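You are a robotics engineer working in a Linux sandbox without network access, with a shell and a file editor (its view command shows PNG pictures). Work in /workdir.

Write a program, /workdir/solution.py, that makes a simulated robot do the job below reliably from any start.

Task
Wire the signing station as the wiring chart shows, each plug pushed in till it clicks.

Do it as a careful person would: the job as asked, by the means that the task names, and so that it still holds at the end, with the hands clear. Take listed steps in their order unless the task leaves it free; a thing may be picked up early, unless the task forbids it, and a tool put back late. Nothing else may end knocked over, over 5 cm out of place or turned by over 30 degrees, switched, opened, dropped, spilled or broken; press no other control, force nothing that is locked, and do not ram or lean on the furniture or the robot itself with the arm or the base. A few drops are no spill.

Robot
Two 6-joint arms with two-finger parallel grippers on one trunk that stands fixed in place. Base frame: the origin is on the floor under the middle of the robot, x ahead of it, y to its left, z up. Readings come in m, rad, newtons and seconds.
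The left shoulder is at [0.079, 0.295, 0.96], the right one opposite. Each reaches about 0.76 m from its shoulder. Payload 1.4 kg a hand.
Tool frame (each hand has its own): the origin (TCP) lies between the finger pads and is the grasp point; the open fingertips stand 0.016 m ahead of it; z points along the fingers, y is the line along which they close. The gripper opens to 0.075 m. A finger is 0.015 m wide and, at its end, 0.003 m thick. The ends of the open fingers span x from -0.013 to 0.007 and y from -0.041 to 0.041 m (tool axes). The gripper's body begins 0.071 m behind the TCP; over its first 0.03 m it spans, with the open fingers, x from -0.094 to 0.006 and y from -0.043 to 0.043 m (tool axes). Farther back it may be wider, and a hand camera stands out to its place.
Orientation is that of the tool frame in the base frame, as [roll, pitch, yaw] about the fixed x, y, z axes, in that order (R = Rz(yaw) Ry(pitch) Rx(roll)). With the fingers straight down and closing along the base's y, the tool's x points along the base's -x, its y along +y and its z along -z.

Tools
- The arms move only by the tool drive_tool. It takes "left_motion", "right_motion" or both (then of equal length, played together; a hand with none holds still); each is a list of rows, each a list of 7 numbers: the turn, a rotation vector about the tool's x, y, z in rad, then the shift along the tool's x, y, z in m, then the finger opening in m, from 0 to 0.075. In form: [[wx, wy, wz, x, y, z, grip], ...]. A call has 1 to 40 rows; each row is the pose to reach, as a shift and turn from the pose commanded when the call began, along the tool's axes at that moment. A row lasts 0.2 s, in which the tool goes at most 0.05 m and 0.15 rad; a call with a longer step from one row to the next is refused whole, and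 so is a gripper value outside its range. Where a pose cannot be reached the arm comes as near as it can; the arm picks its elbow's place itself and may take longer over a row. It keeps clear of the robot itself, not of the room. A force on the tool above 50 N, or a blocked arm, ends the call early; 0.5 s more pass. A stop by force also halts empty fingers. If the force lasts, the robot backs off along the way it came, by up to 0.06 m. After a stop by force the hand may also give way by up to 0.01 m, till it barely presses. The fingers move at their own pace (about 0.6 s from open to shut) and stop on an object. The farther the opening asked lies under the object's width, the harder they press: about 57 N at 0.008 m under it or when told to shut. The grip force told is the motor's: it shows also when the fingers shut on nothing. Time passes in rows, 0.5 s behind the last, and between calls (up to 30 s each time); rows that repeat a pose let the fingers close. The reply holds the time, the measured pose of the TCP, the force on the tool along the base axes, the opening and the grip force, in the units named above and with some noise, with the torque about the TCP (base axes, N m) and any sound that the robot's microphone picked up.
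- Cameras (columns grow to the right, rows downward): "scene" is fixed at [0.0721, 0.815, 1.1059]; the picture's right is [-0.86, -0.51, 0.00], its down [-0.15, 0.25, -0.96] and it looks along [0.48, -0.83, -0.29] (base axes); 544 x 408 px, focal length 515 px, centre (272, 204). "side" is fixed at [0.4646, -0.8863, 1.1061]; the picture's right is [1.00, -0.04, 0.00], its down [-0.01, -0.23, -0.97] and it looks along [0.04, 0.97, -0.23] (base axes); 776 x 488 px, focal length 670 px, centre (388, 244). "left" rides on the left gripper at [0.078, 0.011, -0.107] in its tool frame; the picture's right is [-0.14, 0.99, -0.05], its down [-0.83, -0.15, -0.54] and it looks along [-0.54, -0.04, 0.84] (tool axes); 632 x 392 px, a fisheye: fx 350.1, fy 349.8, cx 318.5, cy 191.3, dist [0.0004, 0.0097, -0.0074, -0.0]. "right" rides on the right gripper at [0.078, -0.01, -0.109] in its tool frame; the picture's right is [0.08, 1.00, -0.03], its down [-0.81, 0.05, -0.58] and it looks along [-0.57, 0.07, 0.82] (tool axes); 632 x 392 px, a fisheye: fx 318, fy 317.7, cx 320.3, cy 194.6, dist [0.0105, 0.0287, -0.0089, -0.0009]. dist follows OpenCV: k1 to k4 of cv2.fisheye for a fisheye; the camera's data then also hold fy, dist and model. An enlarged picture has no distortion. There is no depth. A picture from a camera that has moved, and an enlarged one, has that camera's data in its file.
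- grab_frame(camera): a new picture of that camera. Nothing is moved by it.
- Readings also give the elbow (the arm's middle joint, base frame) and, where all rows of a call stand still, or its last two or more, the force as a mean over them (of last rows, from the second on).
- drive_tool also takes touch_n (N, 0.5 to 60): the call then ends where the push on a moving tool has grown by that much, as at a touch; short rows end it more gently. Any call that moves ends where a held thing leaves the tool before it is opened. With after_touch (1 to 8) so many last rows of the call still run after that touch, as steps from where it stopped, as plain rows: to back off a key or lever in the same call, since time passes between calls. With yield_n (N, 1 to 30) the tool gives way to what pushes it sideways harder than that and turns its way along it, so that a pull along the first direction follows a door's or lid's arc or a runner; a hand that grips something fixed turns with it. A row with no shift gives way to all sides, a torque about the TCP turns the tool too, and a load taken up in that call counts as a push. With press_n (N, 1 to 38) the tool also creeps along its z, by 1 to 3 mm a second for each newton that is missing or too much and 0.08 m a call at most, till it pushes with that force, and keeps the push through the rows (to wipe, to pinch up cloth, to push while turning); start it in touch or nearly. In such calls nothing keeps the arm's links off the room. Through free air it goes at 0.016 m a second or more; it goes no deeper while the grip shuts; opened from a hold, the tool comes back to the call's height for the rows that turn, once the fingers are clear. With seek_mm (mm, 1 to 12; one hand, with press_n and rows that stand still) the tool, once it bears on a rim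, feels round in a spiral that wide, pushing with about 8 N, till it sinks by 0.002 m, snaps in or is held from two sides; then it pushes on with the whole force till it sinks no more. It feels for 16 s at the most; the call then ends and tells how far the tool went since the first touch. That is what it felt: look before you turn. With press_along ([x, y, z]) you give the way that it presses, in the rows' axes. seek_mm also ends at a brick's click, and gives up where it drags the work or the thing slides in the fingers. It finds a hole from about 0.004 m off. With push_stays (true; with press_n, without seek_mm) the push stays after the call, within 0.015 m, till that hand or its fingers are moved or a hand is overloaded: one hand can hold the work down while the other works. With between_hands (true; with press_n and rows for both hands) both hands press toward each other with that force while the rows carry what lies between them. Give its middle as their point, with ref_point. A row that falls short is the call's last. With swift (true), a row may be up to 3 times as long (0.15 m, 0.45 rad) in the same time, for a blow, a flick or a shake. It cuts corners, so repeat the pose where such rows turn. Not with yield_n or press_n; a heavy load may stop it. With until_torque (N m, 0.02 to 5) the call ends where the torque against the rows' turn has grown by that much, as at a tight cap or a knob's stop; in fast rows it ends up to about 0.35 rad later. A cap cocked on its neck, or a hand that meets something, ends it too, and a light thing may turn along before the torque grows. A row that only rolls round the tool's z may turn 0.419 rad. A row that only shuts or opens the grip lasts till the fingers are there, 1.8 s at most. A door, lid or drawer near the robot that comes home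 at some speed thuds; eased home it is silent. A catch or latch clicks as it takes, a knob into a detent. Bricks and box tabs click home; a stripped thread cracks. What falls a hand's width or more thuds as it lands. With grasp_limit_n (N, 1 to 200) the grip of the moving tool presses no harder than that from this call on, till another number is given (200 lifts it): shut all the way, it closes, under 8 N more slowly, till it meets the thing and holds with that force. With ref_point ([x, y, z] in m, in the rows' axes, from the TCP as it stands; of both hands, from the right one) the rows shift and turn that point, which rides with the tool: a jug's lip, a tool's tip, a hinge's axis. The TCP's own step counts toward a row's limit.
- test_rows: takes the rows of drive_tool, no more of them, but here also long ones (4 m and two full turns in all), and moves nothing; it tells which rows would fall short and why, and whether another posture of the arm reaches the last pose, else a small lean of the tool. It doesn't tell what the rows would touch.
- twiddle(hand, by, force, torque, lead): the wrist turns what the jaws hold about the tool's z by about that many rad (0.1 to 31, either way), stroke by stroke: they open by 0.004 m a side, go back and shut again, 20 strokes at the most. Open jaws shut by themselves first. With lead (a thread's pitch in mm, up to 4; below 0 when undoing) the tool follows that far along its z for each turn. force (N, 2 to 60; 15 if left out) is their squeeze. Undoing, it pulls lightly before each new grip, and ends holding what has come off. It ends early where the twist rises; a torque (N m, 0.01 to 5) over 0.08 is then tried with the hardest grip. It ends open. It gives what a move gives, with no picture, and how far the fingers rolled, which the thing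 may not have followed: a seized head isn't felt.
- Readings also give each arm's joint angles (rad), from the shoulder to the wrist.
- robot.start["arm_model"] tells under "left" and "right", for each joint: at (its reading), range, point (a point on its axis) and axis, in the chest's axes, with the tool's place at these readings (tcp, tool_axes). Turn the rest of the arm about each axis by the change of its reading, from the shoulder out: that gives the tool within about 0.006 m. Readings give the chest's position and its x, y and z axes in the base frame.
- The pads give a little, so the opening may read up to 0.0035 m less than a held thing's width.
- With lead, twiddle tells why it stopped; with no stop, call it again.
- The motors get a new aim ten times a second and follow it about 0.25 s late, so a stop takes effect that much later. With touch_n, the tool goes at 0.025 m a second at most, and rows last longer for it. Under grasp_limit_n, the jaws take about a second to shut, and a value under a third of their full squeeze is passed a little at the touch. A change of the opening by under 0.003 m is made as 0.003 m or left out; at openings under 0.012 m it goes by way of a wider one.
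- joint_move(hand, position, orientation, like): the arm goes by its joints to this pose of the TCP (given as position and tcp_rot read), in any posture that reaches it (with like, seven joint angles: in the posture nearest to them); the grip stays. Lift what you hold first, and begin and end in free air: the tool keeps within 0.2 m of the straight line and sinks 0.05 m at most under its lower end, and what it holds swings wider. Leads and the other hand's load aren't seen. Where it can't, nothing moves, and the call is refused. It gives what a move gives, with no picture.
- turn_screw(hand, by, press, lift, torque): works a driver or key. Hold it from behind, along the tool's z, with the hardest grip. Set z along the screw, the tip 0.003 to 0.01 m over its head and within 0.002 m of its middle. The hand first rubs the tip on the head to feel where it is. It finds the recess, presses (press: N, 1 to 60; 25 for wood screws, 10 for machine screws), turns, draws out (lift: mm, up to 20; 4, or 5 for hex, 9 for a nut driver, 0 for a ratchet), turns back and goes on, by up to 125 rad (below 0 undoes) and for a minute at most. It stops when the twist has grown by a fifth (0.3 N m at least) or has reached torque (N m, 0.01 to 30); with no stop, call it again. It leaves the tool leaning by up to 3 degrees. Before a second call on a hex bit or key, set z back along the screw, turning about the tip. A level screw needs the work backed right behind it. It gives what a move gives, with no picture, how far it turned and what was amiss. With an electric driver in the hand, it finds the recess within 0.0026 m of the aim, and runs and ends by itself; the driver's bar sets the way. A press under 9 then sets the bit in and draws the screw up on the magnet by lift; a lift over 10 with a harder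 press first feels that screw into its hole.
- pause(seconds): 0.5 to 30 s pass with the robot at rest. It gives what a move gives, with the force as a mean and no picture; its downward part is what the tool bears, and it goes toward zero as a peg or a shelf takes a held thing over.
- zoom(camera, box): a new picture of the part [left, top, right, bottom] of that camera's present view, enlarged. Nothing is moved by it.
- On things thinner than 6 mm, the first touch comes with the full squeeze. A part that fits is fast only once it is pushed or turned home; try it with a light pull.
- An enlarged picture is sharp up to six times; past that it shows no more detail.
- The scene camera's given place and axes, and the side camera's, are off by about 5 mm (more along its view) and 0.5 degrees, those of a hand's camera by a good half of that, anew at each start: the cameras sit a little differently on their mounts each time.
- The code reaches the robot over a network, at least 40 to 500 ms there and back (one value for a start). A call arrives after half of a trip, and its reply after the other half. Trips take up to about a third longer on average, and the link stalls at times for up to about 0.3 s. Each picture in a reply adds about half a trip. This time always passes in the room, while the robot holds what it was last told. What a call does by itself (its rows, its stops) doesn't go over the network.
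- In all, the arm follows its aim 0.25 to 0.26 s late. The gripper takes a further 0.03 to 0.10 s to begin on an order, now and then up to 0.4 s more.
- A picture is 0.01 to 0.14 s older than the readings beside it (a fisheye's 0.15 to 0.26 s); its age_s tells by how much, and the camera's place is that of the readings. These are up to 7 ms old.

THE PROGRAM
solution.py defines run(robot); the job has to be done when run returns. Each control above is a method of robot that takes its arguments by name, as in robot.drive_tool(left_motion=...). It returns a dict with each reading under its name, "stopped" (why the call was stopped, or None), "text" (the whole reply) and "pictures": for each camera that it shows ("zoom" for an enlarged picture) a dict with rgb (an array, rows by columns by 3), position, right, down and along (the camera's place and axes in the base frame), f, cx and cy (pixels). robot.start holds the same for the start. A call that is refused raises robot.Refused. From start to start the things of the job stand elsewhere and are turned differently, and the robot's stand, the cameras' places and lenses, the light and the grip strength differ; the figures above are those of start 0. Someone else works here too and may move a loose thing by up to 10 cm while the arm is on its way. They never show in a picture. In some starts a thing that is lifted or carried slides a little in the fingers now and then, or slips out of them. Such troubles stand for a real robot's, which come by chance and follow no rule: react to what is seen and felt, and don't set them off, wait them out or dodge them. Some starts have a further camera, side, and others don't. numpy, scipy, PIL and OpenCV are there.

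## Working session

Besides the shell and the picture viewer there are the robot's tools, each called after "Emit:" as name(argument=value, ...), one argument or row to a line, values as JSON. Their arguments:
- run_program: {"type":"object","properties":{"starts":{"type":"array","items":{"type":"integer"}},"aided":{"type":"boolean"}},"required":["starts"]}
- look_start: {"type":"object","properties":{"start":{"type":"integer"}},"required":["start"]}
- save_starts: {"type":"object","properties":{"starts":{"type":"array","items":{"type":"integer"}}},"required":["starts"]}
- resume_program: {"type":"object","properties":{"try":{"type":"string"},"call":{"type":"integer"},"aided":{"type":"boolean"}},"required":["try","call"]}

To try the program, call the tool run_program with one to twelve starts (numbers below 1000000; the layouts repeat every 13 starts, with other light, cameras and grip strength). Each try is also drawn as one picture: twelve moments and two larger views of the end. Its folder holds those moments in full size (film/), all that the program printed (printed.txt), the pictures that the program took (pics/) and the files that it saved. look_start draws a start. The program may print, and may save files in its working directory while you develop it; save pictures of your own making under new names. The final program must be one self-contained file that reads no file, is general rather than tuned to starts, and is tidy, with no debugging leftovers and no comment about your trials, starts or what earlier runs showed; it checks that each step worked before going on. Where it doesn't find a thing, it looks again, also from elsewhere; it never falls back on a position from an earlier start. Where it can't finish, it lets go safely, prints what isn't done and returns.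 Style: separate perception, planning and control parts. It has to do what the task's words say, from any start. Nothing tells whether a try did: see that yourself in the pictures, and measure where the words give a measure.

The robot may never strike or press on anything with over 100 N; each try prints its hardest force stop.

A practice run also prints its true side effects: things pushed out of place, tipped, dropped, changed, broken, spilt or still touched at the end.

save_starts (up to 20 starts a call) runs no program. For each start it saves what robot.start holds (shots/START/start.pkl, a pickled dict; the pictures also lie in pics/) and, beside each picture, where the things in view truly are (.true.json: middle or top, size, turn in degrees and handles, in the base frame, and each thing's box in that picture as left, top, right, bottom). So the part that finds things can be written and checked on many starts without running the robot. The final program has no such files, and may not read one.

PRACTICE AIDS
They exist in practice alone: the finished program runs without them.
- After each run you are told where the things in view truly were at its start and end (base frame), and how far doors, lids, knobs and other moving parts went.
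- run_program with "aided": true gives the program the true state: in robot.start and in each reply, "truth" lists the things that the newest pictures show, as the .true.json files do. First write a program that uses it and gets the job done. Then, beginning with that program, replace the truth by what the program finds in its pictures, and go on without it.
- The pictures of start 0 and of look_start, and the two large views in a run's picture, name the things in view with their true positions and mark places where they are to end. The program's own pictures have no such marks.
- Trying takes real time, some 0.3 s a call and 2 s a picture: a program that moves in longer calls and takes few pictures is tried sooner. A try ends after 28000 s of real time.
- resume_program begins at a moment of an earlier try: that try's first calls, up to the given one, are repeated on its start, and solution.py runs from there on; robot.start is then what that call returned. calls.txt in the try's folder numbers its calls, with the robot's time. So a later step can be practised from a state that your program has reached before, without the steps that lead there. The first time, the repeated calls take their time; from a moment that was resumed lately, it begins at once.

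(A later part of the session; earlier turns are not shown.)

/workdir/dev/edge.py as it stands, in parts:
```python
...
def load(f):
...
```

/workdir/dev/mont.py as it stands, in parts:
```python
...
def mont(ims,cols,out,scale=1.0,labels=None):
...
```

```bash
cd /workdir && cat dev/src/c_percept.py dev/dbg.py dev/x_sweep.py dev/build.sh
```

```text
# ======================================================================================
# Perception
# ======================================================================================


def camera_frame(data):
    return frame(squared_up(np.c_[data["right"], data["down"], data["along"]]), data["position"])


class Picture:
    """An enlarged (pinhole) picture of a hand camera. Calibration.locate gives it its poses."""

    def __init__(self, data, side, joints, gap, mount):
        self.rgb = np.asarray(data["rgb"], np.float32)
        self.focal, self.centre = data["f"], np.array([data["cx"], data["cy"]]) - 0.5
        self.side, self.joints, self.gap, self.mount = side, joints, gap, mount
        self.camera = self.tool = None
        self.sockets = []
        hand = self.silhouette(finger_parts(gap) + PALM, mount)
        self.free = np.pad(1 - hand[1:-1, 1:-1], 1)
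        self.room = cv2.distanceTransform(self.free, cv2.DIST_L2, 3)
        self.table_colour = self.find_table_colour()
        smooth = cv2.GaussianBlur(self.rgb, (0, 0), 1)
        self.balanced = smooth * (np.float32([0.8, 1, 0.8]) / self.table_colour)
        red, green, blue = cv2.split(self.balanced)
        self.table = np.clip((green - np.maximum(red, blue)) / 0.14, 0, 1)

    def find_table_colour(self):
        """The commonest colour in the half of the picture that faces away from the hand."""
        pixels = cv2.resize(self.rgb[:len(self.rgb) // 2], (48, 24), interpolation=cv2.INTER_AREA)
        pixels = pixels.reshape(-1, 3) + 1
        greenness = pixels[:, 1] - pixels[:, ::2].mean(1)
        greenness[pixels.max(1) > 2 * pixels.min(1)] = 0
        return np.median(pixels[greenness >= 0.6 * np.percentile(greenness, 90).clip(0)], 0)

    def project(self, points, camera=None):
        """Pixels and depths of points, given in the frame in which `camera` is."""
        local = apply(inverse(self.camera if camera is None else camera), points)
        depth = local[..., 2]
        return self.focal * local[..., :2] / np.maximum(depth, 1e-3)[..., None] + self.centre, depth

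    def silhouette(self, parts, camera=None):
        mask = np.zeros(self.rgb.shape[:2], np.uint8)
        for part in parts:
            pixels = np.clip(self.project(part, camera)[0], -2e4, 2e4).round().astype(np.int32)
            cv2.fillConvexPoly(mask, cv2.convexHull(pixels), 1)
        return mask

    def normals(self, samples, camera):
        """Pixels, depths and outward directions in the picture of an outline's samples."""
        pixels, depth = self.project(samples[:, 0], camera)
        along, out = (self.project(samples[:, 0] + 1e-4 * samples[:, k], camera)[0] - pixels
                      for k in (1, 2))
        normal = unit(along)[:, ::-1] * (1, -1)
        return pixels, depth, normal * np.sign((normal * out).sum(1, keepdims=True))

    def slopes(self, points, normals, camera):
        """How many pixels each point's image moves along its normal as the point moves."""
        local = apply(inverse(camera), points)
        inward = -(normals * local[:, :2]).sum(1) / local[:, 2]
        return (np.c_[normals, inward] * self.focal / local[:, 2:]) @ camera[:3, :3].T


def sample(image, pixels):
    """The image's values at pixels of any array shape; zero outside the picture."""
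    flat = np.clip(pixels, -9, 9999).astype(np.float32).reshape(-1, 2)
    padded = np.pad(flat, ((0, 1024 - len(flat) % 1024), (0, 0))).reshape(-1, 1024, 2)
    values = cv2.remap(image, padded, None, cv2.INTER_LINEAR)
    return values.reshape(-1, *image.shape[2:])[:len(flat)].reshape(pixels.shape[:-1] + image.shape[2:])


def find_edges(picture, outside, pixels, normals, reach):
    """Seeks along each normal where the map `outside` (0 to 1) rises.

    Returns the offsets in pixels, and which of them were found.
    """
    steps = np.arange(-np.ceil(reach.max(initial=0)) - 5, np.ceil(reach.max(initial=0)) + 5.1, 0.5)
    across = normals[:, ::-1] * (1, -1)
    lines = pixels[:, None] + steps[:, None] * normals[:, None]
    strips = lines[:, :, None] + np.arange(-2, 3)[:, None] * across[:, None, None]
    visible = sample(picture.room, lines) > 3
    rise = 10 * ndimage.gaussian_filter1d(sample(outside, strips).mean(2), 4, axis=1, order=1)
    nearness = np.exp(-(steps / reach[:, None]) ** 2) * (np.abs(steps) <= reach[:, None] + 1)
    rows, rough = np.arange(len(pixels)), (rise * nearness * visible).argmax(1)
    change = ndimage.gaussian_filter1d(sample(picture.rgb, strips).mean(2), 2, axis=1, order=1)
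    change = np.linalg.norm(change, axis=2)
    best = (change * np.exp(-((steps - steps[rough, None]) / 5) ** 4)).argmax(1).clip(1, len(steps) - 2)
    before, peak, after = (change[rows, best + k] for k in (-1, 0, 1))
    offsets = steps[best] + 0.25 * (before - after) / np.minimum(before - 2 * peak + after, -1e-6)
    found = (rise[rows, rough] > 0.15) & (peak >= before) & (peak >= after)
    return offsets, found & visible[rows, best] & visible[rows, rough]


def station_outline(eye):
    """The parts of the devices' outlines that stand out against the table."""
    boxes, pieces = device_boxes(), []
    for low, high in boxes:
        samples = box_outline(low - 0.01 * Z, high, DEVICE_RADIUS, eye, 0.003)
        pieces.append(samples[(samples[:, 0, 2] > 0.003) & (samples[:, 0, 0] < 0.05)])
        feet = [(p, Y, -X) for p in cloud(0, np.arange(low[1] + 0.005, high[1] - 0.004, 0.004), 0)]
        for y, out in ((low[1], -Y), (high[1], Y)):
            feet += [(p, X, out) for p in cloud(np.arange(0.005, 0.05, 0.004), y, 0)]
        pieces.append(np.array(feet))
    samples = np.concatenate(pieces)
    beside = samples[:, 0] + 0.002 * samples[:, 2]
    ground = eye + (beside - eye) * (eye[2] / np.maximum(eye[2] - beside[:, 2:], 1e-3))
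    shown = ground[:, 0] < 0.12
    for low, high in boxes:
        shown &= ~behind_box(ground, eye, low + 3e-4, high - 3e-4)
        shown &= ~behind_box(samples[:, 0], eye, low + 0.0012, high - 0.0012)
    return samples[shown]


def find_socket(picture, camera, scale, index, reach, free):
    """The pixel of a socket's middle (a dark hole in a light rim), or None."""
    cell, half = 0.0002, np.array(SOCKET_SIZES[SOCKET_KINDS[index]]) / 2
    middle = np.array([0, SOCKET_Y[index], SOCKET_Z])
    radius = np.round((half + 0.002) / cell).astype(int)
    margin = int(reach / cell) + 2
    face = grid(0, *(np.arange(-r, r + 1) * cell for r in radius + margin))[0]
    pixels, depth = picture.project((face + middle) * scale, camera)
    facing = unit(middle * scale - camera[:3, 3])[0]
    if depth.min() < 0.05 or picture.focal / depth.mean() * facing < 1500:
        return None
    seen = sample(free.astype(np.float32), pixels)
    grey = np.log(sample(picture.rgb, pixels).mean(2) + 8)
    grey -= grey.mean()
    beyond = (np.abs(face[margin:-margin, margin:-margin, 1:]) - half).max(2)
    hole, socket = (np.clip(0.5 - (beyond - edge) / cell, 0, 1) for edge in (0, SOCKET_RIM))
    blur = depth.mean() / picture.focal / cell
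    basis = [cv2.GaussianBlur(part.astype(np.float32), (0, 0), blur)
             for part in (np.ones_like(hole), hole, socket - hole)]

    def total(image, pattern):
        return cv2.matchTemplate(image, pattern, cv2.TM_CCORR).astype(float)

    gram = np.moveaxis([[total(seen, a * b) for a in basis] for b in basis], (0, 1), (2, 3))
    sums = np.stack([total(seen * grey, part) for part in basis], -1)
    shades = np.linalg.solve(gram + 0.01 * np.eye(3), sums[..., None])[..., 0]
    flat = sums[..., 0] ** 2 / (gram[..., 0, 0] + 0.01)
    score = ((shades * sums).sum(2) - flat) / (total(seen * grey ** 2, basis[0]) - flat + 1)
    score *= (shades[..., 2] > shades[..., 1]) & (gram[..., 0, 2] > 0.6 * basis[2].sum())
    i, j = np.unravel_index(score.argmax(), score.shape)
    around = np.pad(score, 1)[i:i + 3, j:j + 3]
    if around[1, 1] < 0.45 or around.min() <= 0:
        return None
    fine = [(a - c) / (2 * (a - 2 * b + c) - 1e-12) for a, b, c in (around[:, 1], around[1])]
    offset = np.r_[0, np.array([i, j]) + fine - margin] * cell
    return picture.project((middle + offset) * scale, camera)[0]


def search_station(picture, camera, spread, scale):
    """The camera pose, within the covariance `spread`, under which the devices fit best."""
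    red, green, blue = cv2.split(picture.balanced)
    shade = picture.balanced.mean(2)
    plain = (1 - picture.table) * np.clip((1.1 - shade) / 0.3, 0, 1)
    dark = (1 - picture.table) * np.clip((0.75 - shade) / 0.2, 0, 1)
    navy = np.clip((blue - red) / (blue + 0.1) / 0.2 - 0.75, 0, 1)
    lit = np.clip((shade - 1) / 0.2, 0, 1)
    fronts, tops, ground = [], [], []
    for low, high in device_boxes():
        ys = np.linspace(low[1] + 0.005, high[1] - 0.005, int((high[1] - low[1]) / 0.015))
        fronts.append(cloud(0, ys, (0.005, 0.043)))
        tops.append(cloud((0.015, 0.03), ys, high[2]))
        ground += [cloud((-0.006, -0.025), ys, 0), cloud(0.003, (low[1] - 0.008, high[1] + 0.008), 0)]
    screen = cloud(0.062, DEVICES[1, 0] + np.linspace(-0.035, 0.035, 5), (0.07, 0.09, 0.11))
    cues = [(picture.table, np.concatenate(ground)), (plain, np.r_[fronts[0], fronts[4]]),
            (dark * (1 - navy), np.concatenate(fronts[1:3] + tops[1:3])),
            (navy, np.r_[fronts[3], tops[3]]), (lit, screen)]
    random, root = np.random.default_rng(0), np.linalg.cholesky(spread + 1e-10 * np.eye(6))
    draws = 1.3 * random.normal(size=(6000, 6))
    for noise in 0.6 * 0.75 ** np.arange(14):
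        steps = draws @ root.T
        axes = (Rotation.from_rotvec(steps[:, 3:]).as_matrix() @ camera[:3, :3]).astype(np.float32)
        score = -(draws ** 2).sum(1)
        for cue, points in cues:
            local = (points * scale - (camera[:3, 3] + steps[:, None, :3])).astype(np.float32) @ axes
            pixels = picture.focal * local[..., :2] / np.maximum(local[..., 2:], 1e-3) + picture.centre
            score += sample((2.5 * cue - 1.5) * picture.free, pixels).sum(1)
        order = np.argsort(-score)
        draws = np.repeat(draws[order[:100]], 10, 0)
        draws[1:] += noise * random.normal(size=(len(draws) - 1, 6))
    return steps[order[0]], score[order[0]]


class Calibration:
    """A Kalman filter over the station's place and scale and the errors of both arms.

    Each arm has joint offsets, joint errors that grow with the angle, and an offset and lean of
    its camera. The play in the joints is estimated anew for every picture.
    """

    STATION = np.array([0.55, 0.0, 0.742, 0.0, 1.02])
    STATION_SPREAD = [0.04, 0.12, 0.01, 0.17, 0.035]
    ARM_SPREAD = [0.03, 0.03, 0.04, 0.06, 0.06, 0.05] + [0.015] * 6 + [0.001] * 3 + [0.006] * 3
    PLAY = np.array([0.003, 0.002, 0.003, 0.003, 0.003, 0.003])
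    TYPICAL_JOINTS = np.array([0.2, 0.5, 1.9, 0.4, 1.7, 0.2])

    def __init__(self, arms):
        self.arms = arms
        count = len(self.ARM_SPREAD)
        self.slots = {side: np.r_[:5, 5 + k * count:5 + (k + 1) * count] for k, side in enumerate(arms)}
        self.state = np.r_[self.STATION, np.zeros(2 * count)]
        precision = np.diag(np.array(self.STATION_SPREAD + 2 * self.ARM_SPREAD) ** -2.0)
        for side, arm in arms.items():
            tip = arm.forward(self.TYPICAL_JOINTS)[1][:3] / 0.007
            offsets = self.slots[side][5:11]
            precision[np.ix_(offsets, offsets)] += tip.T @ tip
        self.spread = np.linalg.inv(precision)

    @property
    def scale(self):
        return self.state[4]

    @property
    def station(self):
        """The station frame in the base frame."""
        return frame(rotation(self.state[3] * Z), self.state[:3])

    def forward(self, side, joints, values=None):
        """The tool's true pose in the station frame at these readings, and its Jacobian."""
        values = np.r_[self.state[self.slots[side]], np.zeros(6)] if values is None else values
        station, offsets, gains, lean, play = np.split(values, [5, 11, 17, 23])
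        pose, jacobian = self.arms[side].forward(
            joints + offsets + gains * (joints - self.TYPICAL_JOINTS) + play)
        base = inverse(frame(rotation(station[3] * Z), station[:3]))
        return base @ pose @ nudged(np.eye(4), lean), np.kron(np.eye(2), base[:3, :3]) @ jacobian

    def camera(self, picture, values):
        """The camera's pose, and how it and the scale change with the values."""
        def place(v):
            return self.forward(picture.side, picture.joints, v)[0] @ picture.mount
        pose = place(values)
        steps = 1e-6 * np.eye(len(values))
        change = np.transpose([difference(place(values + step), pose) for step in steps])
        return pose, np.vstack([change, steps[4]]) / 1e-6

    def locate(self, picture, covered=(), taken=()):
        """Sets the picture's true poses, and learns from it if it shows enough of the station.

        `covered` are convex parts in the tool frame that hide the view, `taken` plugged sockets.
        """
        slots = np.r_[self.slots[picture.side], len(self.state) + np.arange(6)]
        state = np.r_[self.state, np.zeros(6)]
        spread = np.pad(self.spread, (0, 6))
        spread[-6:, -6:] = np.diag(self.PLAY ** 2)
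        own = spread[np.ix_(slots, slots)]
        camera, change = self.camera(picture, state[slots])
        picture.camera, picture.tool = camera, camera @ inverse(picture.mount)
        free = (picture.room > 0.006 * picture.focal) & (picture.silhouette(covered, picture.mount) == 0)
        doubt = (change @ own @ change.T)[:6, :6]
        shift = np.zeros(len(slots))
        if np.trace(doubt[3:, 3:]) > 0.02 ** 2:
            step, picture.score = search_station(picture, camera, doubt, self.scale)
            for _ in range(3):
                reached, change = self.camera(picture, state[slots] + shift)
                wanted = difference(nudged(camera, step), reached) + change[:6] @ shift
                shift = own @ change[:6].T @ np.linalg.solve(change[:6] @ own @ change[:6].T, wanted)
        sockets = {}
        for stage, reach in enumerate((0.008, 0.005, 0.003, 0.002, 0.0015)):
            camera, change = self.camera(picture, state[slots] + shift)
            scale = self.scale + shift[4]
            if stage in (1, 3):
                sockets = {k: find_socket(picture, camera, scale, k, reach, free)
                           for k in range(len(SOCKET_Y)) if k not in taken}
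                sockets = {k: pixel for k, pixel in sockets.items() if pixel is not None}
            slopes, misses, errors, sought = self.measure(picture, camera, scale, reach, sockets, free)
            slopes = slopes @ change
            misses = misses + slopes @ shift
            for _ in range(4):
                left = misses - slopes @ shift
                weights = errors ** -2.0 / (1 + (left / (reach / 3)) ** 2) ** 2
                precision = slopes.T @ (weights[:, None] * slopes)
                shift = np.linalg.solve(precision + np.linalg.inv(own), slopes.T @ (weights * misses))
        fitting = np.sum(np.abs(left) < 0.001)
        picture.stats = fitting, len(left), sought, shift @ np.linalg.solve(own, shift), shift[-6:]
        if fitting < max(10, 0.4 * sought) and not (sockets and fitting >= 0.4 * sought):
            return False
        gain = spread[:, slots] @ np.linalg.inv(own)
        self.state = (state + gain @ shift)[:-6]
        spread -= gain @ (own - np.linalg.inv(precision + np.linalg.inv(own))) @ gain.T
        self.spread = (spread + spread.T)[:-6, :-6] / 2
        picture.tool = self.forward(picture.side, picture.joints, state[slots] + shift)[0]
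        picture.camera, picture.sockets = picture.tool @ picture.mount, sockets
        return True

    @staticmethod
    def measure(picture, camera, scale, reach, sockets, free):
        """How far (m) the seen edges and sockets lie from the expected ones.

        Returns their slopes by camera pose and scale, the misses, their errors, and how many were
        sought.
        """
        samples = station_outline(camera[:3, 3] / scale)
        samples[:, 0] *= scale
        pixels, depth, normals = picture.normals(samples, camera)
        shown = (depth > 0.05) & (sample(free.astype(np.float32), pixels) > 0.99)
        points, pixels, depth, normals = samples[shown, 0], pixels[shown], depth[shown], normals[shown]
        offsets, found = find_edges(picture, picture.table, pixels, normals,
                                    np.maximum(reach * picture.focal / depth, 2))
        rows = [(*row, 0.001) for row in zip(points[found], normals[found], offsets[found])]
        for index, pixel in sockets.items():
            middle = np.array([0, SOCKET_Y[index], SOCKET_Z]) * scale
            offset = pixel - picture.project(middle, camera)[0]
            rows += [(middle, normal, offset @ normal, 0.0001) for normal in np.eye(2)]
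        if not rows:
            return np.zeros((0, 7)), np.zeros(0), np.zeros(0), shown.sum()
        points, normals, offsets, errors = map(np.array, zip(*rows))
        slopes = picture.slopes(points, normals, camera)
        per_metre = np.linalg.norm(slopes, axis=1)
        slopes = unit(slopes)
        slopes = np.c_[-slopes, np.cross(slopes, points - camera[:3, 3]), (slopes * points).sum(1) / scale]
        return slopes, offsets / per_metre, errors * np.hypot(1, 1500 / per_metre), shown.sum()



# ---- development wrapper ----
import pickle as _pk, sys as _sys, time as _time
_OUT=None
def dbg(*a):
    if _OUT is not None:
        with np.printoptions(linewidth=200,suppress=True,precision=3): print(f'[{_ROBOT.n}]',*a,file=_OUT,flush=True)
class _Logged:
    def __init__(s,robot): s.robot=robot;s.start=robot.start;s.Refused=robot.Refused;s.n=0;s.f=open('log.pkl','wb');_pk.dump(robot.start,s.f)
    def __getattr__(s,name):
        def call(**kw):
            s.n+=1
            try: r=getattr(s.robot,name)(**kw)
            except s.Refused as e: _pk.dump((name,kw,str(e)),s.f);dbg('REFUSED',name,e);raise
            _pk.dump((name,kw,r),s.f);s.f.flush()
            odd={k:v for k,v in r.items() if v and not k.startswith(('left_','right_','chest','time','text','truth','pictures','taken')) and 'joints allow' not in k and 'f, cx' not in k}
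            if odd and name!='test_rows': dbg('REPLY',name,odd)
            return r
        return call
def _wrap(job):
    def run(robot):
        global _OUT,_ROBOT
        _OUT=open('dbg.txt','w');_ROBOT=_Logged(robot);return job(_ROBOT)
    return run
@_wrap
def run(robot):
    C=Calibration({s:Kinematics(robot.start,s) for s in ('left','right')})
    H=[Hand(robot,s,C) for s in C.arms];PP=[]
    def look(h,w,tag,tw=(0,0,.03)):
        p=h.picture(w,tw);ok=C.locate(p);dbg(h.side,tag,ok,p.stats,list(p.sockets),C.state[:5])
        PP.append(dict(data=dict(rgb=p.rgb.astype(np.uint8),f=p.focal,cx=p.centre[0]+.5,cy=p.centre[1]+.5),side=p.side,joints=p.joints,gap=p.gap,mount=p.mount,cam=C.station@p.camera,tag=tag,aim=h.aim))
    def base(p,y,t): return inverse(C.station)@hand_pose(p,y,t)
    for h,s in zip(H,(1,-1)): h.move(base([.33,s*.24,.97],-s*.3,.44));look(h,2.2,'s')
    for h,s in zip(H,(1,-1)): h.move(base([.37,s*.22,.9],-s*.2,.6));look(h,2.2,'s')
    for h,s in zip(H,(1,-1)): h.move(base([.27,s*.40,.95],0,.1));look(h,.7,'f',(0,0,0))
    rng=np.random.default_rng(1)
    for h,s in zip(H,(1,-1)):
        for k,y in enumerate(np.arange(.3,-.06,-.05)):
            try: h.move(hand_pose([-.1-.03*(k%2),s*y,.13+.04*(k%3==0)],rng.normal()*.2,.45+rng.normal()*.12));look(h,2,'far')
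            except Setback as e: dbg(e)
        for k,y in enumerate(np.arange(-.05,.34,.03)):
            try: h.move(hand_pose([-.04-.03*(k%2),s*y,.06+.03*(k%3==0)],rng.normal()*.12,.45+rng.normal()*.05));look(h,1.8,'near');look(h,.9,'zoom')
            except Setback as e: dbg(e)
        h.move(base([.27,s*.40,.97],0,.1))
    _pk.dump((robot.start,PP,C.state),open('sweep.pkl','wb'))
#!/bin/bash
# build.sh [extra.py ...] : concatenates dev/src into dev/sol.py, and (with extras) into solution.py
cd /workdir; cat dev/src/*.py > dev/sol.py; cat dev/sol.py "$@" > solution.py
```

```bash
cd /workdir && ls runs/008_start0 && head -c 5000 runs/008_start0/dbg.txt; echo; tail -30 runs/008_start0/printed.txt; cat dev/t1.py dev/mont.py dev/sfm.py
```

```text
calls.txt
dbg.txt
film
film.png
log.pkl
pics
printed.txt
solution.py
sweep.pkl
[2] left s True (np.int64(145), 188, np.int64(241), np.float64(3.844136105059184), array([ 0., -0., -0., -0.,  0., -0.])) [] [0.553 0.103 0.739 0.208 1.01 ]
[4] right s True (np.int64(189), 255, np.int64(285), np.float64(0.7300643635339676), array([ 0., -0., -0., -0., -0., -0.])) [] [0.55  0.1   0.738 0.198 1.007]
[6] left s True (np.int64(183), 235, np.int64(262), np.float64(0.8633715620111291), array([-0.001, -0.   , -0.   , -0.   ,  0.   ,  0.001])) [] [0.555 0.1   0.738 0.192 1.011]
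[8] right s True (np.int64(154), 181, np.int64(196), np.float64(0.4288854191117106), array([ 0.001, -0.   , -0.   , -0.   , -0.   , -0.001])) [] [0.554 0.099 0.738 0.189 1.011]
[10] left f True (np.int64(39), 44, np.int64(92), np.float64(2.6516245488661263), array([-0.001,  0.   ,  0.001,  0.   , -0.001,  0.001])) [0] [0.554 0.098 0.735 0.183 1.013]
[12] right f False (np.int64(0), 0, np.int64(0), np.float64(0.0), array([0., 0., 0., 0., 0., 0.])) [] [0.554 0.098 0.735 0.183 1.013]
[14] left far True (np.int64(102), 124, np.int64(161), np.float64(0.9823730319943422), array([ 0.002, -0.   , -0.   , -0.   , -0.001, -0.001])) [] [0.553 0.098 0.735 0.185 1.012]
[16] left far True (np.int64(98), 111, np.int64(138), np.float64(0.441466868454771), array([ 0.001,  0.   , -0.   , -0.   ,  0.001, -0.001])) [] [0.553 0.098 0.735 0.186 1.011]
[18] left far True (np.int64(111), 121, np.int64(177), np.float64(0.22920626130378968), array([-0.   , -0.   , -0.   , -0.   , -0.   ,  0.001])) [] [0.553 0.098 0.735 0.186 1.012]
[20] left far True (np.int64(168), 193, np.int64(247), np.float64(0.8351921259022721), array([-0.002, -0.   ,  0.   ,  0.   ,  0.001,  0.001])) [] [0.553 0.098 0.735 0.186 1.012]
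[22] left far True (np.int64(132), 150, np.int64(185), np.float64(0.5910113639330822), array([ 0.001, -0.   ,  0.   ,  0.   , -0.001,  0.001])) [] [0.554 0.098 0.735 0.186 1.012]
[24] left far True (np.int64(134), 155, np.int64(203), np.float64(0.6413379966533286), array([ 0.001, -0.   , -0.   , -0.   , -0.001,  0.   ])) [] [0.554 0.098 0.736 0.186 1.012]
[26] left far True (np.int64(147), 174, np.int64(244), np.float64(1.1738347988675955), array([-0.001,  0.001,  0.   , -0.001, -0.   ,  0.001])) [] [0.554 0.097 0.735 0.185 1.012]
[28] left far True (np.int64(123), 148, np.int64(202), np.float64(0.33861705134492204), array([ 0.   ,  0.   ,  0.   , -0.   , -0.001,  0.001])) [] [0.555 0.097 0.735 0.185 1.012]
[30] left near True (np.int64(102), 107, np.int64(135), np.float64(2.1244652614288384), array([ 0.003,  0.   , -0.   , -0.   , -0.002,  0.001])) [] [0.554 0.098 0.735 0.186 1.011]
[31] left zoom False (np.int64(6), 6, np.int64(75), np.float64(24.794313514695197), array([ 0.008, -0.002,  0.002,  0.004, -0.005,  0.004])) [] [0.554 0.098 0.735 0.186 1.011]
[33] left near True (np.int64(83), 88, np.int64(100), np.float64(1.9759927191326254), array([ 0.003,  0.001,  0.001,  0.   , -0.002, -0.   ])) [] [0.555 0.098 0.735 0.187 1.011]
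[34] left zoom False (np.int64(4), 4, np.int64(36), np.float64(19.922310008051053), array([ 0.009,  0.   ,  0.004,  0.003, -0.005,  0.   ])) [] [0.555 0.098 0.735 0.187 1.011]
[36] left near False (np.int64(6), 17, np.int64(110), np.float64(15.41957552408049), array([ 0.005, -0.001,  0.004,  0.004, -0.004,  0.003])) [] [0.555 0.098 0.735 0.187 1.011]
[37] left zoom False (np.int64(6), 6, np.int64(44), np.float64(16.98759958852752), array([ 0.005, -0.002,  0.004,  0.004, -0.004,  0.003])) [] [0.555 0.098 0.735 0.187 1.011]
[39] left near True (np.int64(94), 108, np.int64(137), np.float64(0.030445950091674397), array([ 0., -0.,  0.,  0., -0., -0.])) [] [0.555 0.098 0.735 0.186 1.011]
[40] left zoom False (np.int64(6), 6, np.int64(75), np.float64(26.08110527063066), array([ 0.003, -0.004,  0.005,  0.007, -0.004,  0.003])) [] [0.555 0.098 0.735 0.186 1.011]
[42] left near False (np.int64(6), 68, np.int64(103), np.float64(30.679124701206575), array([-0.   ,  0.007,  0.001, -0.005, -0.001, -0.004])) [] [0.555 0.098 0.735 0.186 1.011]
[43] left zoom False (np.int64(4), 4, np.int64(39), np.float64(13.252624086683712), array([ 0.002, -0.001,  0.005,  0.005, -0.002, -0.001])) [] [0.555 0.098 0.735 0.186 1.011]
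[45] left near True (np.int64(68), 73, np.int64(116), np.float64(0.9822355695855073), array([ 0.001,  0.001,  0.001,  0.001,  0.001, -0.001])) [] [0.555 0.098 0.736 0.187 1.012]
[46] left zoom True (np.int64(30), 30, np.int64(54), np.float64(0.30777689182361667), array([ 0.001,  0.   ,  0.001,  0.001,  0.001, -0.001])) [] [0.555 0.098 0.736 0.187 1.012]
[48] left near True (np.int64(100), 108, np.int64(146), np.float64(0.6462089610713418), array([ 0.001,  0.   ,  0.   ,  0.   ,  0.001, -0.002])) [] [0.555 0.098 0.736 0.187 1.012]
[49] left zoom False (np.int64(13), 27, np.int64(60), np.float64(42.414411265941084), array([-0.001,  0.008,  0.001, -0.006,  0.001, -0.002])) [] [0.555 0.098 0.736 0.187 1.012]
[51] left near True (np.int64(91), 105, np.int64(112), np.float64(1.0387389654941555), array([ 0.002, -0.   , -0.001, -0. 
import sys,pickle,time; sys.path.insert(0,'dev')
from sol import *
from mont import mont
np.set_printoptions(linewidth=200,suppress=True,precision=3)
def oldload(f):
    LOG=pickle.load(open(f,'rb'));st=LOG[0]['r'];K={s:Kinematics(st,s) for s in ('left','right')};P=[];last={}
    for e in LOG:
        if e['kind']=='move': last[e['side']]=e['r']
        if e['kind']=='pic' and e['box'] is not None and e['cam'] in K:
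            s=e['cam'];mount=inverse(K[s].tool)@camera_frame(st['pictures'][s])
            q=K[s].solve(camera_frame(e['pic'])@inverse(mount),np.array(last[s][s+'_joint angles'])[Kinematics.JOINTS])
            P.append(Picture(e['pic'],s,q,last[s][s+'_finger_gap'],mount));P[-1].tag=e['tag']
    return st,K,P
def overlay(p,scale):
    im=(255*(p.rgb[...,::-1]/255.)**.7).astype(np.uint8).copy()
    S=station_outline(p.camera[:3,3]/scale);u,d=p.project(np.r_[S[:,0],np.c_[0*SOCKET_Y,SOCKET_Y,0*SOCKET_Y+SOCKET_Z]]*scale)
    for a in u[d>.03]: cv2.circle(im,tuple(np.clip(a,-99,999).round().astype(int)),1,(0,255,255),-1)
    for a in dict(p.sockets).values(): cv2.circle(im,tuple(a.round().astype(int)),3,(0,0,255),1)
    return im[::-1,::-1].copy()
if __name__=='__main__':
    ims=[]
    for s in (1,2,3,5,7,9,11,12):
        st,K,P=oldload(f'runs/007_start{s}/log.pkl');C=Calibration(K);t=time.time();o=[]
        for p in P:
            ok=C.locate(p);o.append(f"{ok} sc{getattr(p,'score',0):.0f} {p.stats[0]}/{p.stats[1]}/{p.stats[2]} m{p.stats[3]:.0f}")
        print(s,' | '.join(o),C.state[:5],np.sqrt(C.spread[4,4]).round(4),round(time.time()-t,1));ims.append(overlay(P[s%2],C.scale)[200:480])
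    mont(ims,3,'v/a.png',.8)
import cv2,numpy as np,sys
def mont(ims,cols,out,scale=1.0,labels=None):
    ims=[cv2.imread(i) if isinstance(i,str) else i for i in ims]
    ims=[cv2.resize(i,None,fx=scale,fy=scale,interpolation=cv2.INTER_AREA if scale<1 else cv2.INTER_CUBIC) for i in ims]
    h=max(i.shape[0] for i in ims);w=max(i.shape[1] for i in ims)
    rows=(len(ims)+cols-1)//cols
    M=np.zeros((rows*h,cols*w,3),np.uint8)
    for k,i in enumerate(ims):
        i=i.copy()
        if labels: cv2.putText(i,str(labels[k]),(4,16),0,0.55,(0,255,255),2)
        M[k//cols*h:k//cols*h+i.shape[0],k%cols*w:k%cols*w+i.shape[1]]=i
    cv2.imwrite(out,M)
if __name__=='__main__':
    import os
    mont(sys.argv[4:],int(sys.argv[2]),sys.argv[1],float(sys.argv[3]),[os.path.basename(a)[:-4] for a in sys.argv[4:]])
from edge import *
import scipy.sparse as sp, scipy.sparse.linalg as spl
def feats(e):
    p=e['pic'];g=cv2.cvtColor(p['rgb'],cv2.COLOR_RGB2GRAY);g=(255*(g/255.)**.7).astype(np.uint8)
    k,d=cv2.SIFT_create(2500,contrastThreshold=.008,enable_precise_upscale=True).detectAndCompute(g,(e['clear']>6).astype(np.uint8))
    u=np.array([a.pt for a in k]);e['u']=u;e['sz']=np.array([a.size for a in k]);e['d']=np.sqrt(d/d.sum(1)[:,None]);e['ray']=np.c_[(u-[p['cx'],p['cy']])/p['f'],np.ones(len(u))]
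def tracks(P):
    par={}
    def find(a):
        while par.setdefault(a,a)!=a: a=par[a]
        return a
    for i,a in enumerate(P):
        for j,b in enumerate(P[:i]):
            S=a['d']@b['d'].T;m=S.argmax(1);ar=np.arange(len(m));s1=S[ar,m];mut=S.argmax(0)[m]==ar;S[ar,m]=0;s2=S.max(1)
            ok=np.flatnonzero(mut&(np.sqrt(np.abs(1-s1)/(1-s2+1e-9))<.72))
            if len(ok)<15: continue
            ra=a['ray'][ok]@a['fit'][1].T;rb=b['ray'][m[ok]]@b['fit'][1].T;t=b['fit'][0]-a['fit'][0]
            n=np.cross(t,ra);er=np.abs((n*rb).sum(1))/np.linalg.norm(n,axis=1)/np.linalg.norm(rb,axis=1);ok=ok[er<.08]
            if len(ok)<15: continue
            E,inl=cv2.findEssentialMat(a['ray'][ok,:2],b['ray'][m[ok],:2],np.eye(3),cv2.USAC_MAGSAC,.999,1/min(a['pic']['f'],b['pic']['f']))
            if inl is None or inl.sum()<15: continue
            for k in ok[inl.ravel()>0]: par[find((i,k))]=find((j,m[k]))
    T={}
    for a in list(par): T.setdefault(find(a),[]).append(a)
    return [t for t in T.values() if len(t)>=3 and len({a[0] for a in t})==len(t)]
def skew(v):
    z=np.zeros(len(v));return np.stack([np.c_[z,-v[:,2],v[:,1]],np.c_[v[:,2],z,-v[:,0]],np.c_[-v[:,1],v[:,0],z]],1)
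def run(P,iters=40,pp=-0.5):
    for e in P: feats(e)
    T=tracks(P);C=np.array([e['fit'][0] for e in P]);R=np.array([e['fit'][1] for e in P]);C0=C.copy();R0=R.copy()
    X=[];O=[]
    for t in T:
        A=np.zeros((3,3));b=np.zeros(3)
        for i,k in t:
            d=R[i]@P[i]['ray'][k];d/=np.linalg.norm(d);M=np.eye(3)-np.outer(d,d);A+=M+1e-3*np.eye(3);b+=M@C[i]+1e-3*(C[i]+d*.3)
        x=np.linalg.solve(A,b)
        if min(((x-C[i])@R[i])[2] for i,k in t)<.04: continue
        O+=[(i,len(X),*P[i]['u'][k],P[i]['sz'][k]) for i,k in t];X.append(x)
    X=np.array(X);O=np.array(O);ci=O[:,0].astype(int);xi=O[:,1].astype(int);f=np.array([e['pic']['f'] for e in P])[ci];U=O[:,2:4]-np.array([[e['pic']['cx'],e['pic']['cy']] for e in P])[ci]-pp
    w0=1/np.hypot(.7,O[:,4]/5);n=len(P)
    for it in range(iters):
        D=X[xi]-C[ci];Y=np.einsum('ni,nij->nj',D,R[ci]);r=f[:,None]*Y[:,:2]/Y[:,2:]-U;sc=max(.4,10*.8**it);w=w0/np.sqrt(1+(r**2).sum(1)*w0**2/sc**2)*(Y[:,2]>.03)
        Jy=np.zeros((len(r),2,3));Jy[:,0,0]=Jy[:,1,1]=1;Jy[:,:,2]=-Y[:,:2]/Y[:,2:];Jy*=(w*f/Y[:,2])[:,None,None]
        Jx=Jy@R[ci].transpose(0,2,1);J=np.concatenate([-Jx,Jx@skew(D),Jx],2);cols=np.c_[ci[:,None]*6+np.arange(6),6*n+xi[:,None]*3+np.arange(3)]
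        J=sp.csr_matrix((J.ravel(),(np.repeat(np.arange(2*len(r)),9),np.repeat(cols,2,0).ravel())),shape=(2*len(r),6*n+3*len(X)))
        pw=np.r_[np.tile([1e2]*3+[4]*3,n),np.zeros(3*len(X))];pr=np.r_[np.c_[C-C0,Rot.from_matrix(R@R0.transpose(0,2,1)).as_rotvec()].ravel(),np.zeros(3*len(X))]
        v=-spl.spsolve((J.T@J+sp.diags(pw+np.r_[np.zeros(6*n),np.full(3*len(X),max(20,3e3*.8**it))])).tocsc(),J.T@(r*w[:,None]).ravel()+pw*pr,permc_spec='MMD_AT_PLUS_A')
        a=v[:6*n].reshape(n,6);C+=a[:,:3];R=Rot.from_rotvec(a[:,3:]).as_matrix()@R;X+=v[6*n:].reshape(-1,3)
    er=np.linalg.norm(r,axis=1);print('tracks',len(X),'obs',len(r),'median',np.median(er))
    for i,e in enumerate(P): e['fit']=C[i],R[i];e['n']=int((er[ci==i]<.7).sum());del e['d']
    return X,(ci,xi,f,U,w0,er)
if __name__=='__main__':
    st,P=load('runs/004_start0/log.pkl');P=[e for e in P if e['tag']!='fingers']
    err={'left':np.radians([3,-3,-2.5]),'right':np.radians([0.5,-3,2.3])}
    for e in P:
        p=e['pic'];mc,mR=e['mount'];R=camR(p);tcp=p['position']-R@mR.T@mc;Q=rv(err[e['cam']]);e['fit']=tcp+Q@(p['position']-tcp),Q@R
    X,ob=run(P);pickle.dump((st,P,X,ob),open('v/sfm0.pkl','wb'))
    for k,e in enumerate(P):
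        p=e['pic'];mc,mR=e['mount'];R=camR(p);Rt=R@mR.T;tcp=p['position']-Rt@mc;c,R1=e['fit']
        K=Kin(st,e['cam']);q=np.array(e['move']['r'][e['cam']+'_joint angles'])[IDX];v=np.r_[c-R1@mR.T@mc-tcp,lg(R1@R.T)]
        print(k,e['cam'][0],e['n'],np.degrees(v[3:]).round(1),(v[:3]*1e3).round(1),'q',q.round(2),'dq',np.degrees(np.linalg.solve(K.fk(q)[2],v)).round(1))
```

```bash
cd /workdir && python3 -c "
import json,glob
for s in (0,2,11):
    f=sorted(glob.glob(f'shots/{s}/**/*scene*.true.json',recursive=True)+glob.glob(f'shots/{s}/**/*side*.true.json',recursive=True))
    print(s,f)
    for ff in f[:1]:
        d=json.load(open(ff))
        print(json.dumps(d)[:3000])
"
```

```text
0 ['shots/0/pics/000_scene.true.json', 'shots/0/pics/000_side.true.json']
{"time_s": 0.0, "things": [{"name": "white lead", "centre": [0.279, 0.134, 0.741], "corners": [[0.299, -0.003, 0.744], [0.404, 0.004, 0.743], [0.322, 0.331, 0.743], [0.241, 0.263, 0.74]], "top_z": 0.744, "box": [299, 258, 413, 364]}, {"name": "white plug", "centre": [0.427, 0.011, 0.743], "size": [0.017, 0.011, 0.051], "yaw": -75.0, "tilt": 90, "foot_top_z": [0.738, 0.749], "box": [313, 253, 342, 263]}, {"name": "white plug", "centre": [0.339, 0.348, 0.743], "size": [0.017, 0.011, 0.051], "yaw": -45.0, "tilt": 90, "foot_top_z": [0.738, 0.749], "box": [256, 357, 299, 375]}, {"name": "yellow lead", "centre": [0.377, 0.261, 0.741], "corners": [[0.405, 0.194, 0.744], [0.439, 0.303, 0.744], [0.374, 0.303, 0.74], [0.347, 0.232, 0.74]], "top_z": 0.744, "box": [231, 300, 316, 345]}, {"name": "yellow plug", "centre": [0.428, 0.187, 0.744], "size": [0.02, 0.012, 0.051], "yaw": -108.0, "tilt": 90, "foot_top_z": [0.738, 0.75], "box": [266, 287, 292, 304]}, {"name": "yellow plug", "centre": [0.463, 0.299, 0.744], "size": [0.02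, 0.012, 0.051], "yaw": -100.0, "tilt": 90, "foot_top_z": [0.738, 0.75], "box": [203, 312, 233, 331]}, {"name": "red lead", "centre": [0.358, -0.11, 0.74], "corners": [[0.39, -0.229, 0.74], [0.503, -0.199, 0.743], [0.385, 0.058, 0.743], [0.29, -0.014, 0.74]], "top_z": 0.743, "box": [336, 219, 413, 277]}, {"name": "red plug", "centre": [0.407, 0.068, 0.743], "size": [0.017, 0.011, 0.051], "yaw": -65.0, "tilt": 90, "foot_top_z": [0.738, 0.749], "box": [309, 267, 340, 276]}, {"name": "red plug", "centre": [0.525, -0.189, 0.743], "size": [0.017, 0.011, 0.051], "yaw": -65.0, "tilt": 90, "foot_top_z": [0.738, 0.749], "box": [313, 216, 336, 223]}, {"name": "blue lead", "centre": [0.414, -0.107, 0.741], "corners": [[0.424, -0.152, 0.74], [0.479, -0.134, 0.745], [0.429, -0.029, 0.745], [0.382, -0.081, 0.74]], "top_z": 0.745, "box": [334, 228, 374, 252]}, {"name": "blue plug", "centre": [0.449, -0.013, 0.745], "size": [0.015, 0.014, 0.055], "yaw": -51.0, "tilt": 90, "foot_top_z": [0.738, 0.752], "box": [307, 246, 337, 255]}, {"name": "blue plug", "centre": [0.499, -0.117, 0.745], "size": [0.015, 0.014, 0.055], "yaw": -50.0, "tilt": 90, "foot_top_z": [0.738, 0.752], "box": [308, 226, 334, 235]}]}
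2 ['shots/2/pics/000_scene.true.json', 'shots/2/pics/000_side.true.json']
{"time_s": 0.0, "things": [{"name": "white lead", "centre": [0.316, 0.133, 0.752], "corners": [[0.308, -0.034, 0.755], [0.433, 0.17, 0.755], [0.382, 0.257, 0.752], [0.229, 0.027, 0.752]], "top_z": 0.755, "box": [198, 140, 262, 218]}, {"name": "white plug", "centre": [0.322, -0.052, 0.755], "size": [0.017, 0.01, 0.049], "yaw": -142.0, "tilt": 90, "foot_top_z": [0.75, 0.76], "box": [247, 215, 270, 227]}, {"name": "white plug", "centre": [0.446, 0.152, 0.755], "size": [0.017, 0.01, 0.049], "yaw": -143.0, "tilt": 90, "foot_top_z": [0.75, 0.76], "box": [262, 147, 280, 157]}, {"name": "yellow lead", "centre": [0.361, 0.065, 0.752], "corners": [[0.367, 0.003, 0.755], [0.421, 0.062, 0.755], [0.371, 0.105, 0.752], [0.322, 0.052, 0.752]], "top_z": 0.756, "box": [236, 170, 277, 200]}, {"name": "yellow plug", "centre": [0.388, -0.006, 0.755], "size": [0.02, 0.011, 0.049], "yaw": -113.0, "tilt": 90, "foot_top_z": [0.75, 0.761], "box": [266, 193, 290, 203]}, {"name": "yellow plug", "centre": [0.429, 0.04, 0.755], "size": [0.02, 0.011, 0.049], "yaw": -159.0, "tilt": 90, "foot_top_z": [0.75, 0.761], "box": [277, 174, 296, 187]}, {"name": "red lead", "centre": [0.262, -0.211, 0.752], "corners": [[0.3, -0.373, 0.755], [0.408, -0.122, 0.755], [0.284, -0.102, 0.752], [0.196, -0.309, 0.752]], "top_z": 0.755, "box": [235, 229, 327, 356]}, {"name": "red plug", "centre": [0.43, -0.128, 0.755], "size": [0.017, 0.01, 0.049], "yaw": -105.0, "tilt": 90, "foot_top_z": [0.75, 0.76], "box": [311, 224, 336, 234]}, {"name": "red plug", "centre": [0.318, -0.387, 0.755], "size": [0.017, 0.01, 0.049], "yaw": -129.0, "tilt": 90, "foot_top_z": [0.75, 0.76], "box": [327, 350, 359, 365]}, {"name": "blue lead", "centre": [0.377, -0.231, 0.753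], "corners": [[0.389, -0.302, 0.756], [0.439, -0.225, 0.756], [0.376, -0.189, 0.752], [0.343, -0.245, 0.752]], "top_z": 0.757, "box": [306, 256, 352, 301]}, {"name": "blue plug", "centre": [0.456, -0.243, 0.756], "size": [0.015, 0.013, 0.053], "yaw": -136.0, "tilt": 90, "foot_top_z": [0.75, 0.763], "box": [352, 257, 376, 271]}, {"name": "blue plug", "centre": [0.402, -0.323, 0.756], "size": [0.015, 0.013, 0.053], "yaw": -147.0, "tilt": 90, "foot_top_z": [0.75, 0.763], "box": [351, 298, 382, 317]}, {"name": "tumbler", "centre": [0.645, -0.429, 0.796], "size": [0.08, 0.078, 0.092], "yaw": 89.0, "tilt": 0, "foot_top_z": [0.75, 0.842], "box": [498, 252, 544, 323]}]}
11 ['shots/11/pics/000_scene.true.json', 'shots/11/pics/000_side.true.json']
{"time_s": 0.0, "things": [{"name": "white lead", "centre": [0.223, 0.285, 0.735], "corners": [[0.296, 0.132, 0.738], [0.33, 0.394, 0.738], [0.223, 0.417, 0.735], [0.194, 0.153, 0.735]], "top_z": 0.738, "box": [198, 267, 343, 408]}, {"name": "white plug", "centre": [0.321, 0.134, 0.738], "size": [0.018, 0.011, 0.054], "yaw": -86.0, "tilt": 90, "foot_top_z": [0.732, 0.744], "box": [264, 259, 294, 272]}, {"name": "white plug", "centre": [0.351, 0.381, 0.738], "size": [0.018, 0.011, 0.054], "yaw": -123.0, "tilt": 90, "foot_top_z": [0.732, 0.744], "box": [179, 341, 201, 369]}, {"name": "yellow lead", "centre": [0.33, 0.277, 0.735], "corners": [[0.374, 0.243, 0.739], [0.385, 0.322, 0.739], [0.315, 0.31, 0.734], [0.297, 0.248, 0.734]], "top_z": 0.739, "box": [193, 292, 266, 333]}, {"name": "yellow plug", "centre": [0.398, 0.245, 0.739], "size": [0.021, 0.012, 0.054], "yaw": -85.0, "tilt": 90, "foot_top_z": [0.732, 0.745], "box": [193, 282, 225, 298]}, {"name": "yellow plug", "centre": [0.409, 0.329, 0.739], "size": [0.021, 0.012, 0.054], "yaw":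 -75.0, "tilt": 90, "foot_top_z": [0.732, 0.745], "box": [157, 312, 193, 329]}, {"name": "red lead", "centre": [0.275, -0.13, 0.735], "corners": [[0.294, -0.252, 0.735], [0.406, -0.253, 0.738], [0.326, 0.022, 0.738], [0.218, -0.017, 0.735]], "top_z": 0.738, "box": [300, 171, 368, 241]}, {"name": "red plug", "centre": [0.35, 0.028, 0.738], "size": [0.018, 0.011, 0.054], "yaw": -76.0, "tilt": 90, "foot_top_z": [0.732, 0.744], "box": [272, 228, 300, 238]}, {"name": "red plug", "centre": [0.428, -0.241, 0.738], "size": [0.018, 0.011, 0.054], "yaw": -62.0, "tilt": 90, "foot_top_z": [0.732, 0.744], "box": [287, 169, 309, 176]}, {"name": "blue lead", "centre": [0.365, -0.084, 0.736], "corners": [[0.369, -0.127, 0.734], [0.425, -0.099, 0.74], [0.378, -0.008, 0.74], [0.333, -0.061, 0.735]], "top_z": 0.74, "box": [278, 194, 315, 221]}, {"name": "blue plug", "centre": [0.398, 0.01, 0.74], "size": [0.016, 0.014, 0.058], "yaw": -48.0, "tilt": 90, "foot_top_z": [0.732, 0.747], "box": [253, 217, 282, 229]}, {"name": "blue plug", "centre": [0.436, -0.075, 0.74], "size": [0.016, 0.014, 0.058], "yaw": -25.0, "tilt": 90, "foot_top_z": [0.732, 0.747], "box": [256, 195, 278, 207]}, {"name": "water jug", "centre": [0.637, -0.384, 0.837], "size": [0.175, 0.119, 0.21], "yaw": -152.0, "tilt": 0, "foot_top_z": [0.732, 0.942], "handles": [[0.566, -0.422, 0.866]], "box": [216, 73, 278, 136]}, {"name": "wiring chart", "centre": [0.715, 0.211, 0.893], "size": [0.415, 0.193, 0.322], "yaw": -74.0, "tilt": 0, "foot_top_z": [0.732, 1.054], "box": [0, 47, 157, 315]}]}
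```

```bash
cd /workdir && export OMP_NUM_THREADS=1 OPENBLAS_NUM_THREADS=1 && cat > dev/sw.py <<'E'
import sys,pickle,time; sys.path.insert(0,'/workdir/dev')
from sol import *
from mont import mont
np.set_printoptions(linewidth=200,suppress=True,precision=3)
def swload(s):
    st,PP,state=pickle.load(open(f'/workdir/runs/008_start{s}/sweep.pkl','rb'))
    return st,PP,state
def show(rgb,g=.7): return (255*(np.asarray(rgb)[::-1,::-1,::-1]/255.)**g).astype(np.uint8).copy()
E
python3 - <<'E'
import sys; sys.path.insert(0,'dev')
from sw import *
for s in (0,2,11):
    st,PP,state=swload(s); print(s,len(PP),state[:5], state[5:11],state[23:29]); print([ (i,p['tag'][0],p['side'][0]) for i,p in enumerate(PP)] if s==0 else '')
st,PP,state=swload(0)
idx=[7,12,18,19,24,25,30,31,38]
mont([show(PP[i]['data']['rgb']) for i in idx],3,'v/a.png',.8,idx)
E
```

```text
0 78 [0.556 0.101 0.739 0.193 1.01 ] [ 0.019  0.001  0.003 -0.01   0.037 -0.053] [ 0.014 -0.006  0.009 -0.022  0.007 -0.009]
[(0, 's', 'l'), (1, 's', 'r'), (2, 's', 'l'), (3, 's', 'r'), (4, 'f', 'l'), (5, 'f', 'r'), (6, 'f', 'l'), (7, 'f', 'l'), (8, 'f', 'l'), (9, 'f', 'l'), (10, 'f', 'l'), (11, 'f', 'l'), (12, 'f', 'l'), (13, 'f', 'l'), (14, 'n', 'l'), (15, 'z', 'l'), (16, 'n', 'l'), (17, 'z', 'l'), (18, 'n', 'l'), (19, 'z', 'l'), (20, 'n', 'l'), (21, 'z', 'l'), (22, 'n', 'l'), (23, 'z', 'l'), (24, 'n', 'l'), (25, 'z', 'l'), (26, 'n', 'l'), (27, 'z', 'l'), (28, 'n', 'l'), (29, 'z', 'l'), (30, 'n', 'l'), (31, 'z', 'l'), (32, 'n', 'l'), (33, 'z', 'l'), (34, 'n', 'l'), (35, 'z', 'l'), (36, 'n', 'l'), (37, 'z', 'l'), (38, 'n', 'l'), (39, 'z', 'l'), (40, 'n', 'l'), (41, 'z', 'l'), (42, 'f', 'r'), (43, 'f', 'r'), (44, 'f', 'r'), (45, 'f', 'r'), (46, 'f', 'r'), (47, 'f', 'r'), (48, 'f', 'r'), (49, 'f', 'r'), (50, 'n', 'r'), (51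, 'z', 'r'), (52, 'n', 'r'), (53, 'z', 'r'), (54, 'n', 'r'), (55, 'z', 'r'), (56, 'n', 'r'), (57, 'z', 'r'), (58, 'n', 'r'), (59, 'z', 'r'), (60, 'n', 'r'), (61, 'z', 'r'), (62, 'n', 'r'), (63, 'z', 'r'), (64, 'n', 'r'), (65, 'z', 'r'), (66, 'n', 'r'), (67, 'z', 'r'), (68, 'n', 'r'), (69, 'z', 'r'), (70, 'n', 'r'), (71, 'z', 'r'), (72, 'n', 'r'), (73, 'z', 'r'), (74, 'n', 'r'), (75, 'z', 'r'), (76, 'n', 'r'), (77, 'z', 'r')]
2 78 [ 0.484 -0.132  0.756 -0.227  1.002] [ 0.029 -0.016  0.007 -0.03   0.048 -0.012] [-0.014 -0.01   0.004  0.009 -0.014  0.041]

11 78 [0.471 0.13  0.736 0.162 1.009] [ 0.02  -0.019  0.019 -0.021  0.024  0.032] [ 0.016 -0.005  0.01  -0.032  0.023 -0.017]
```

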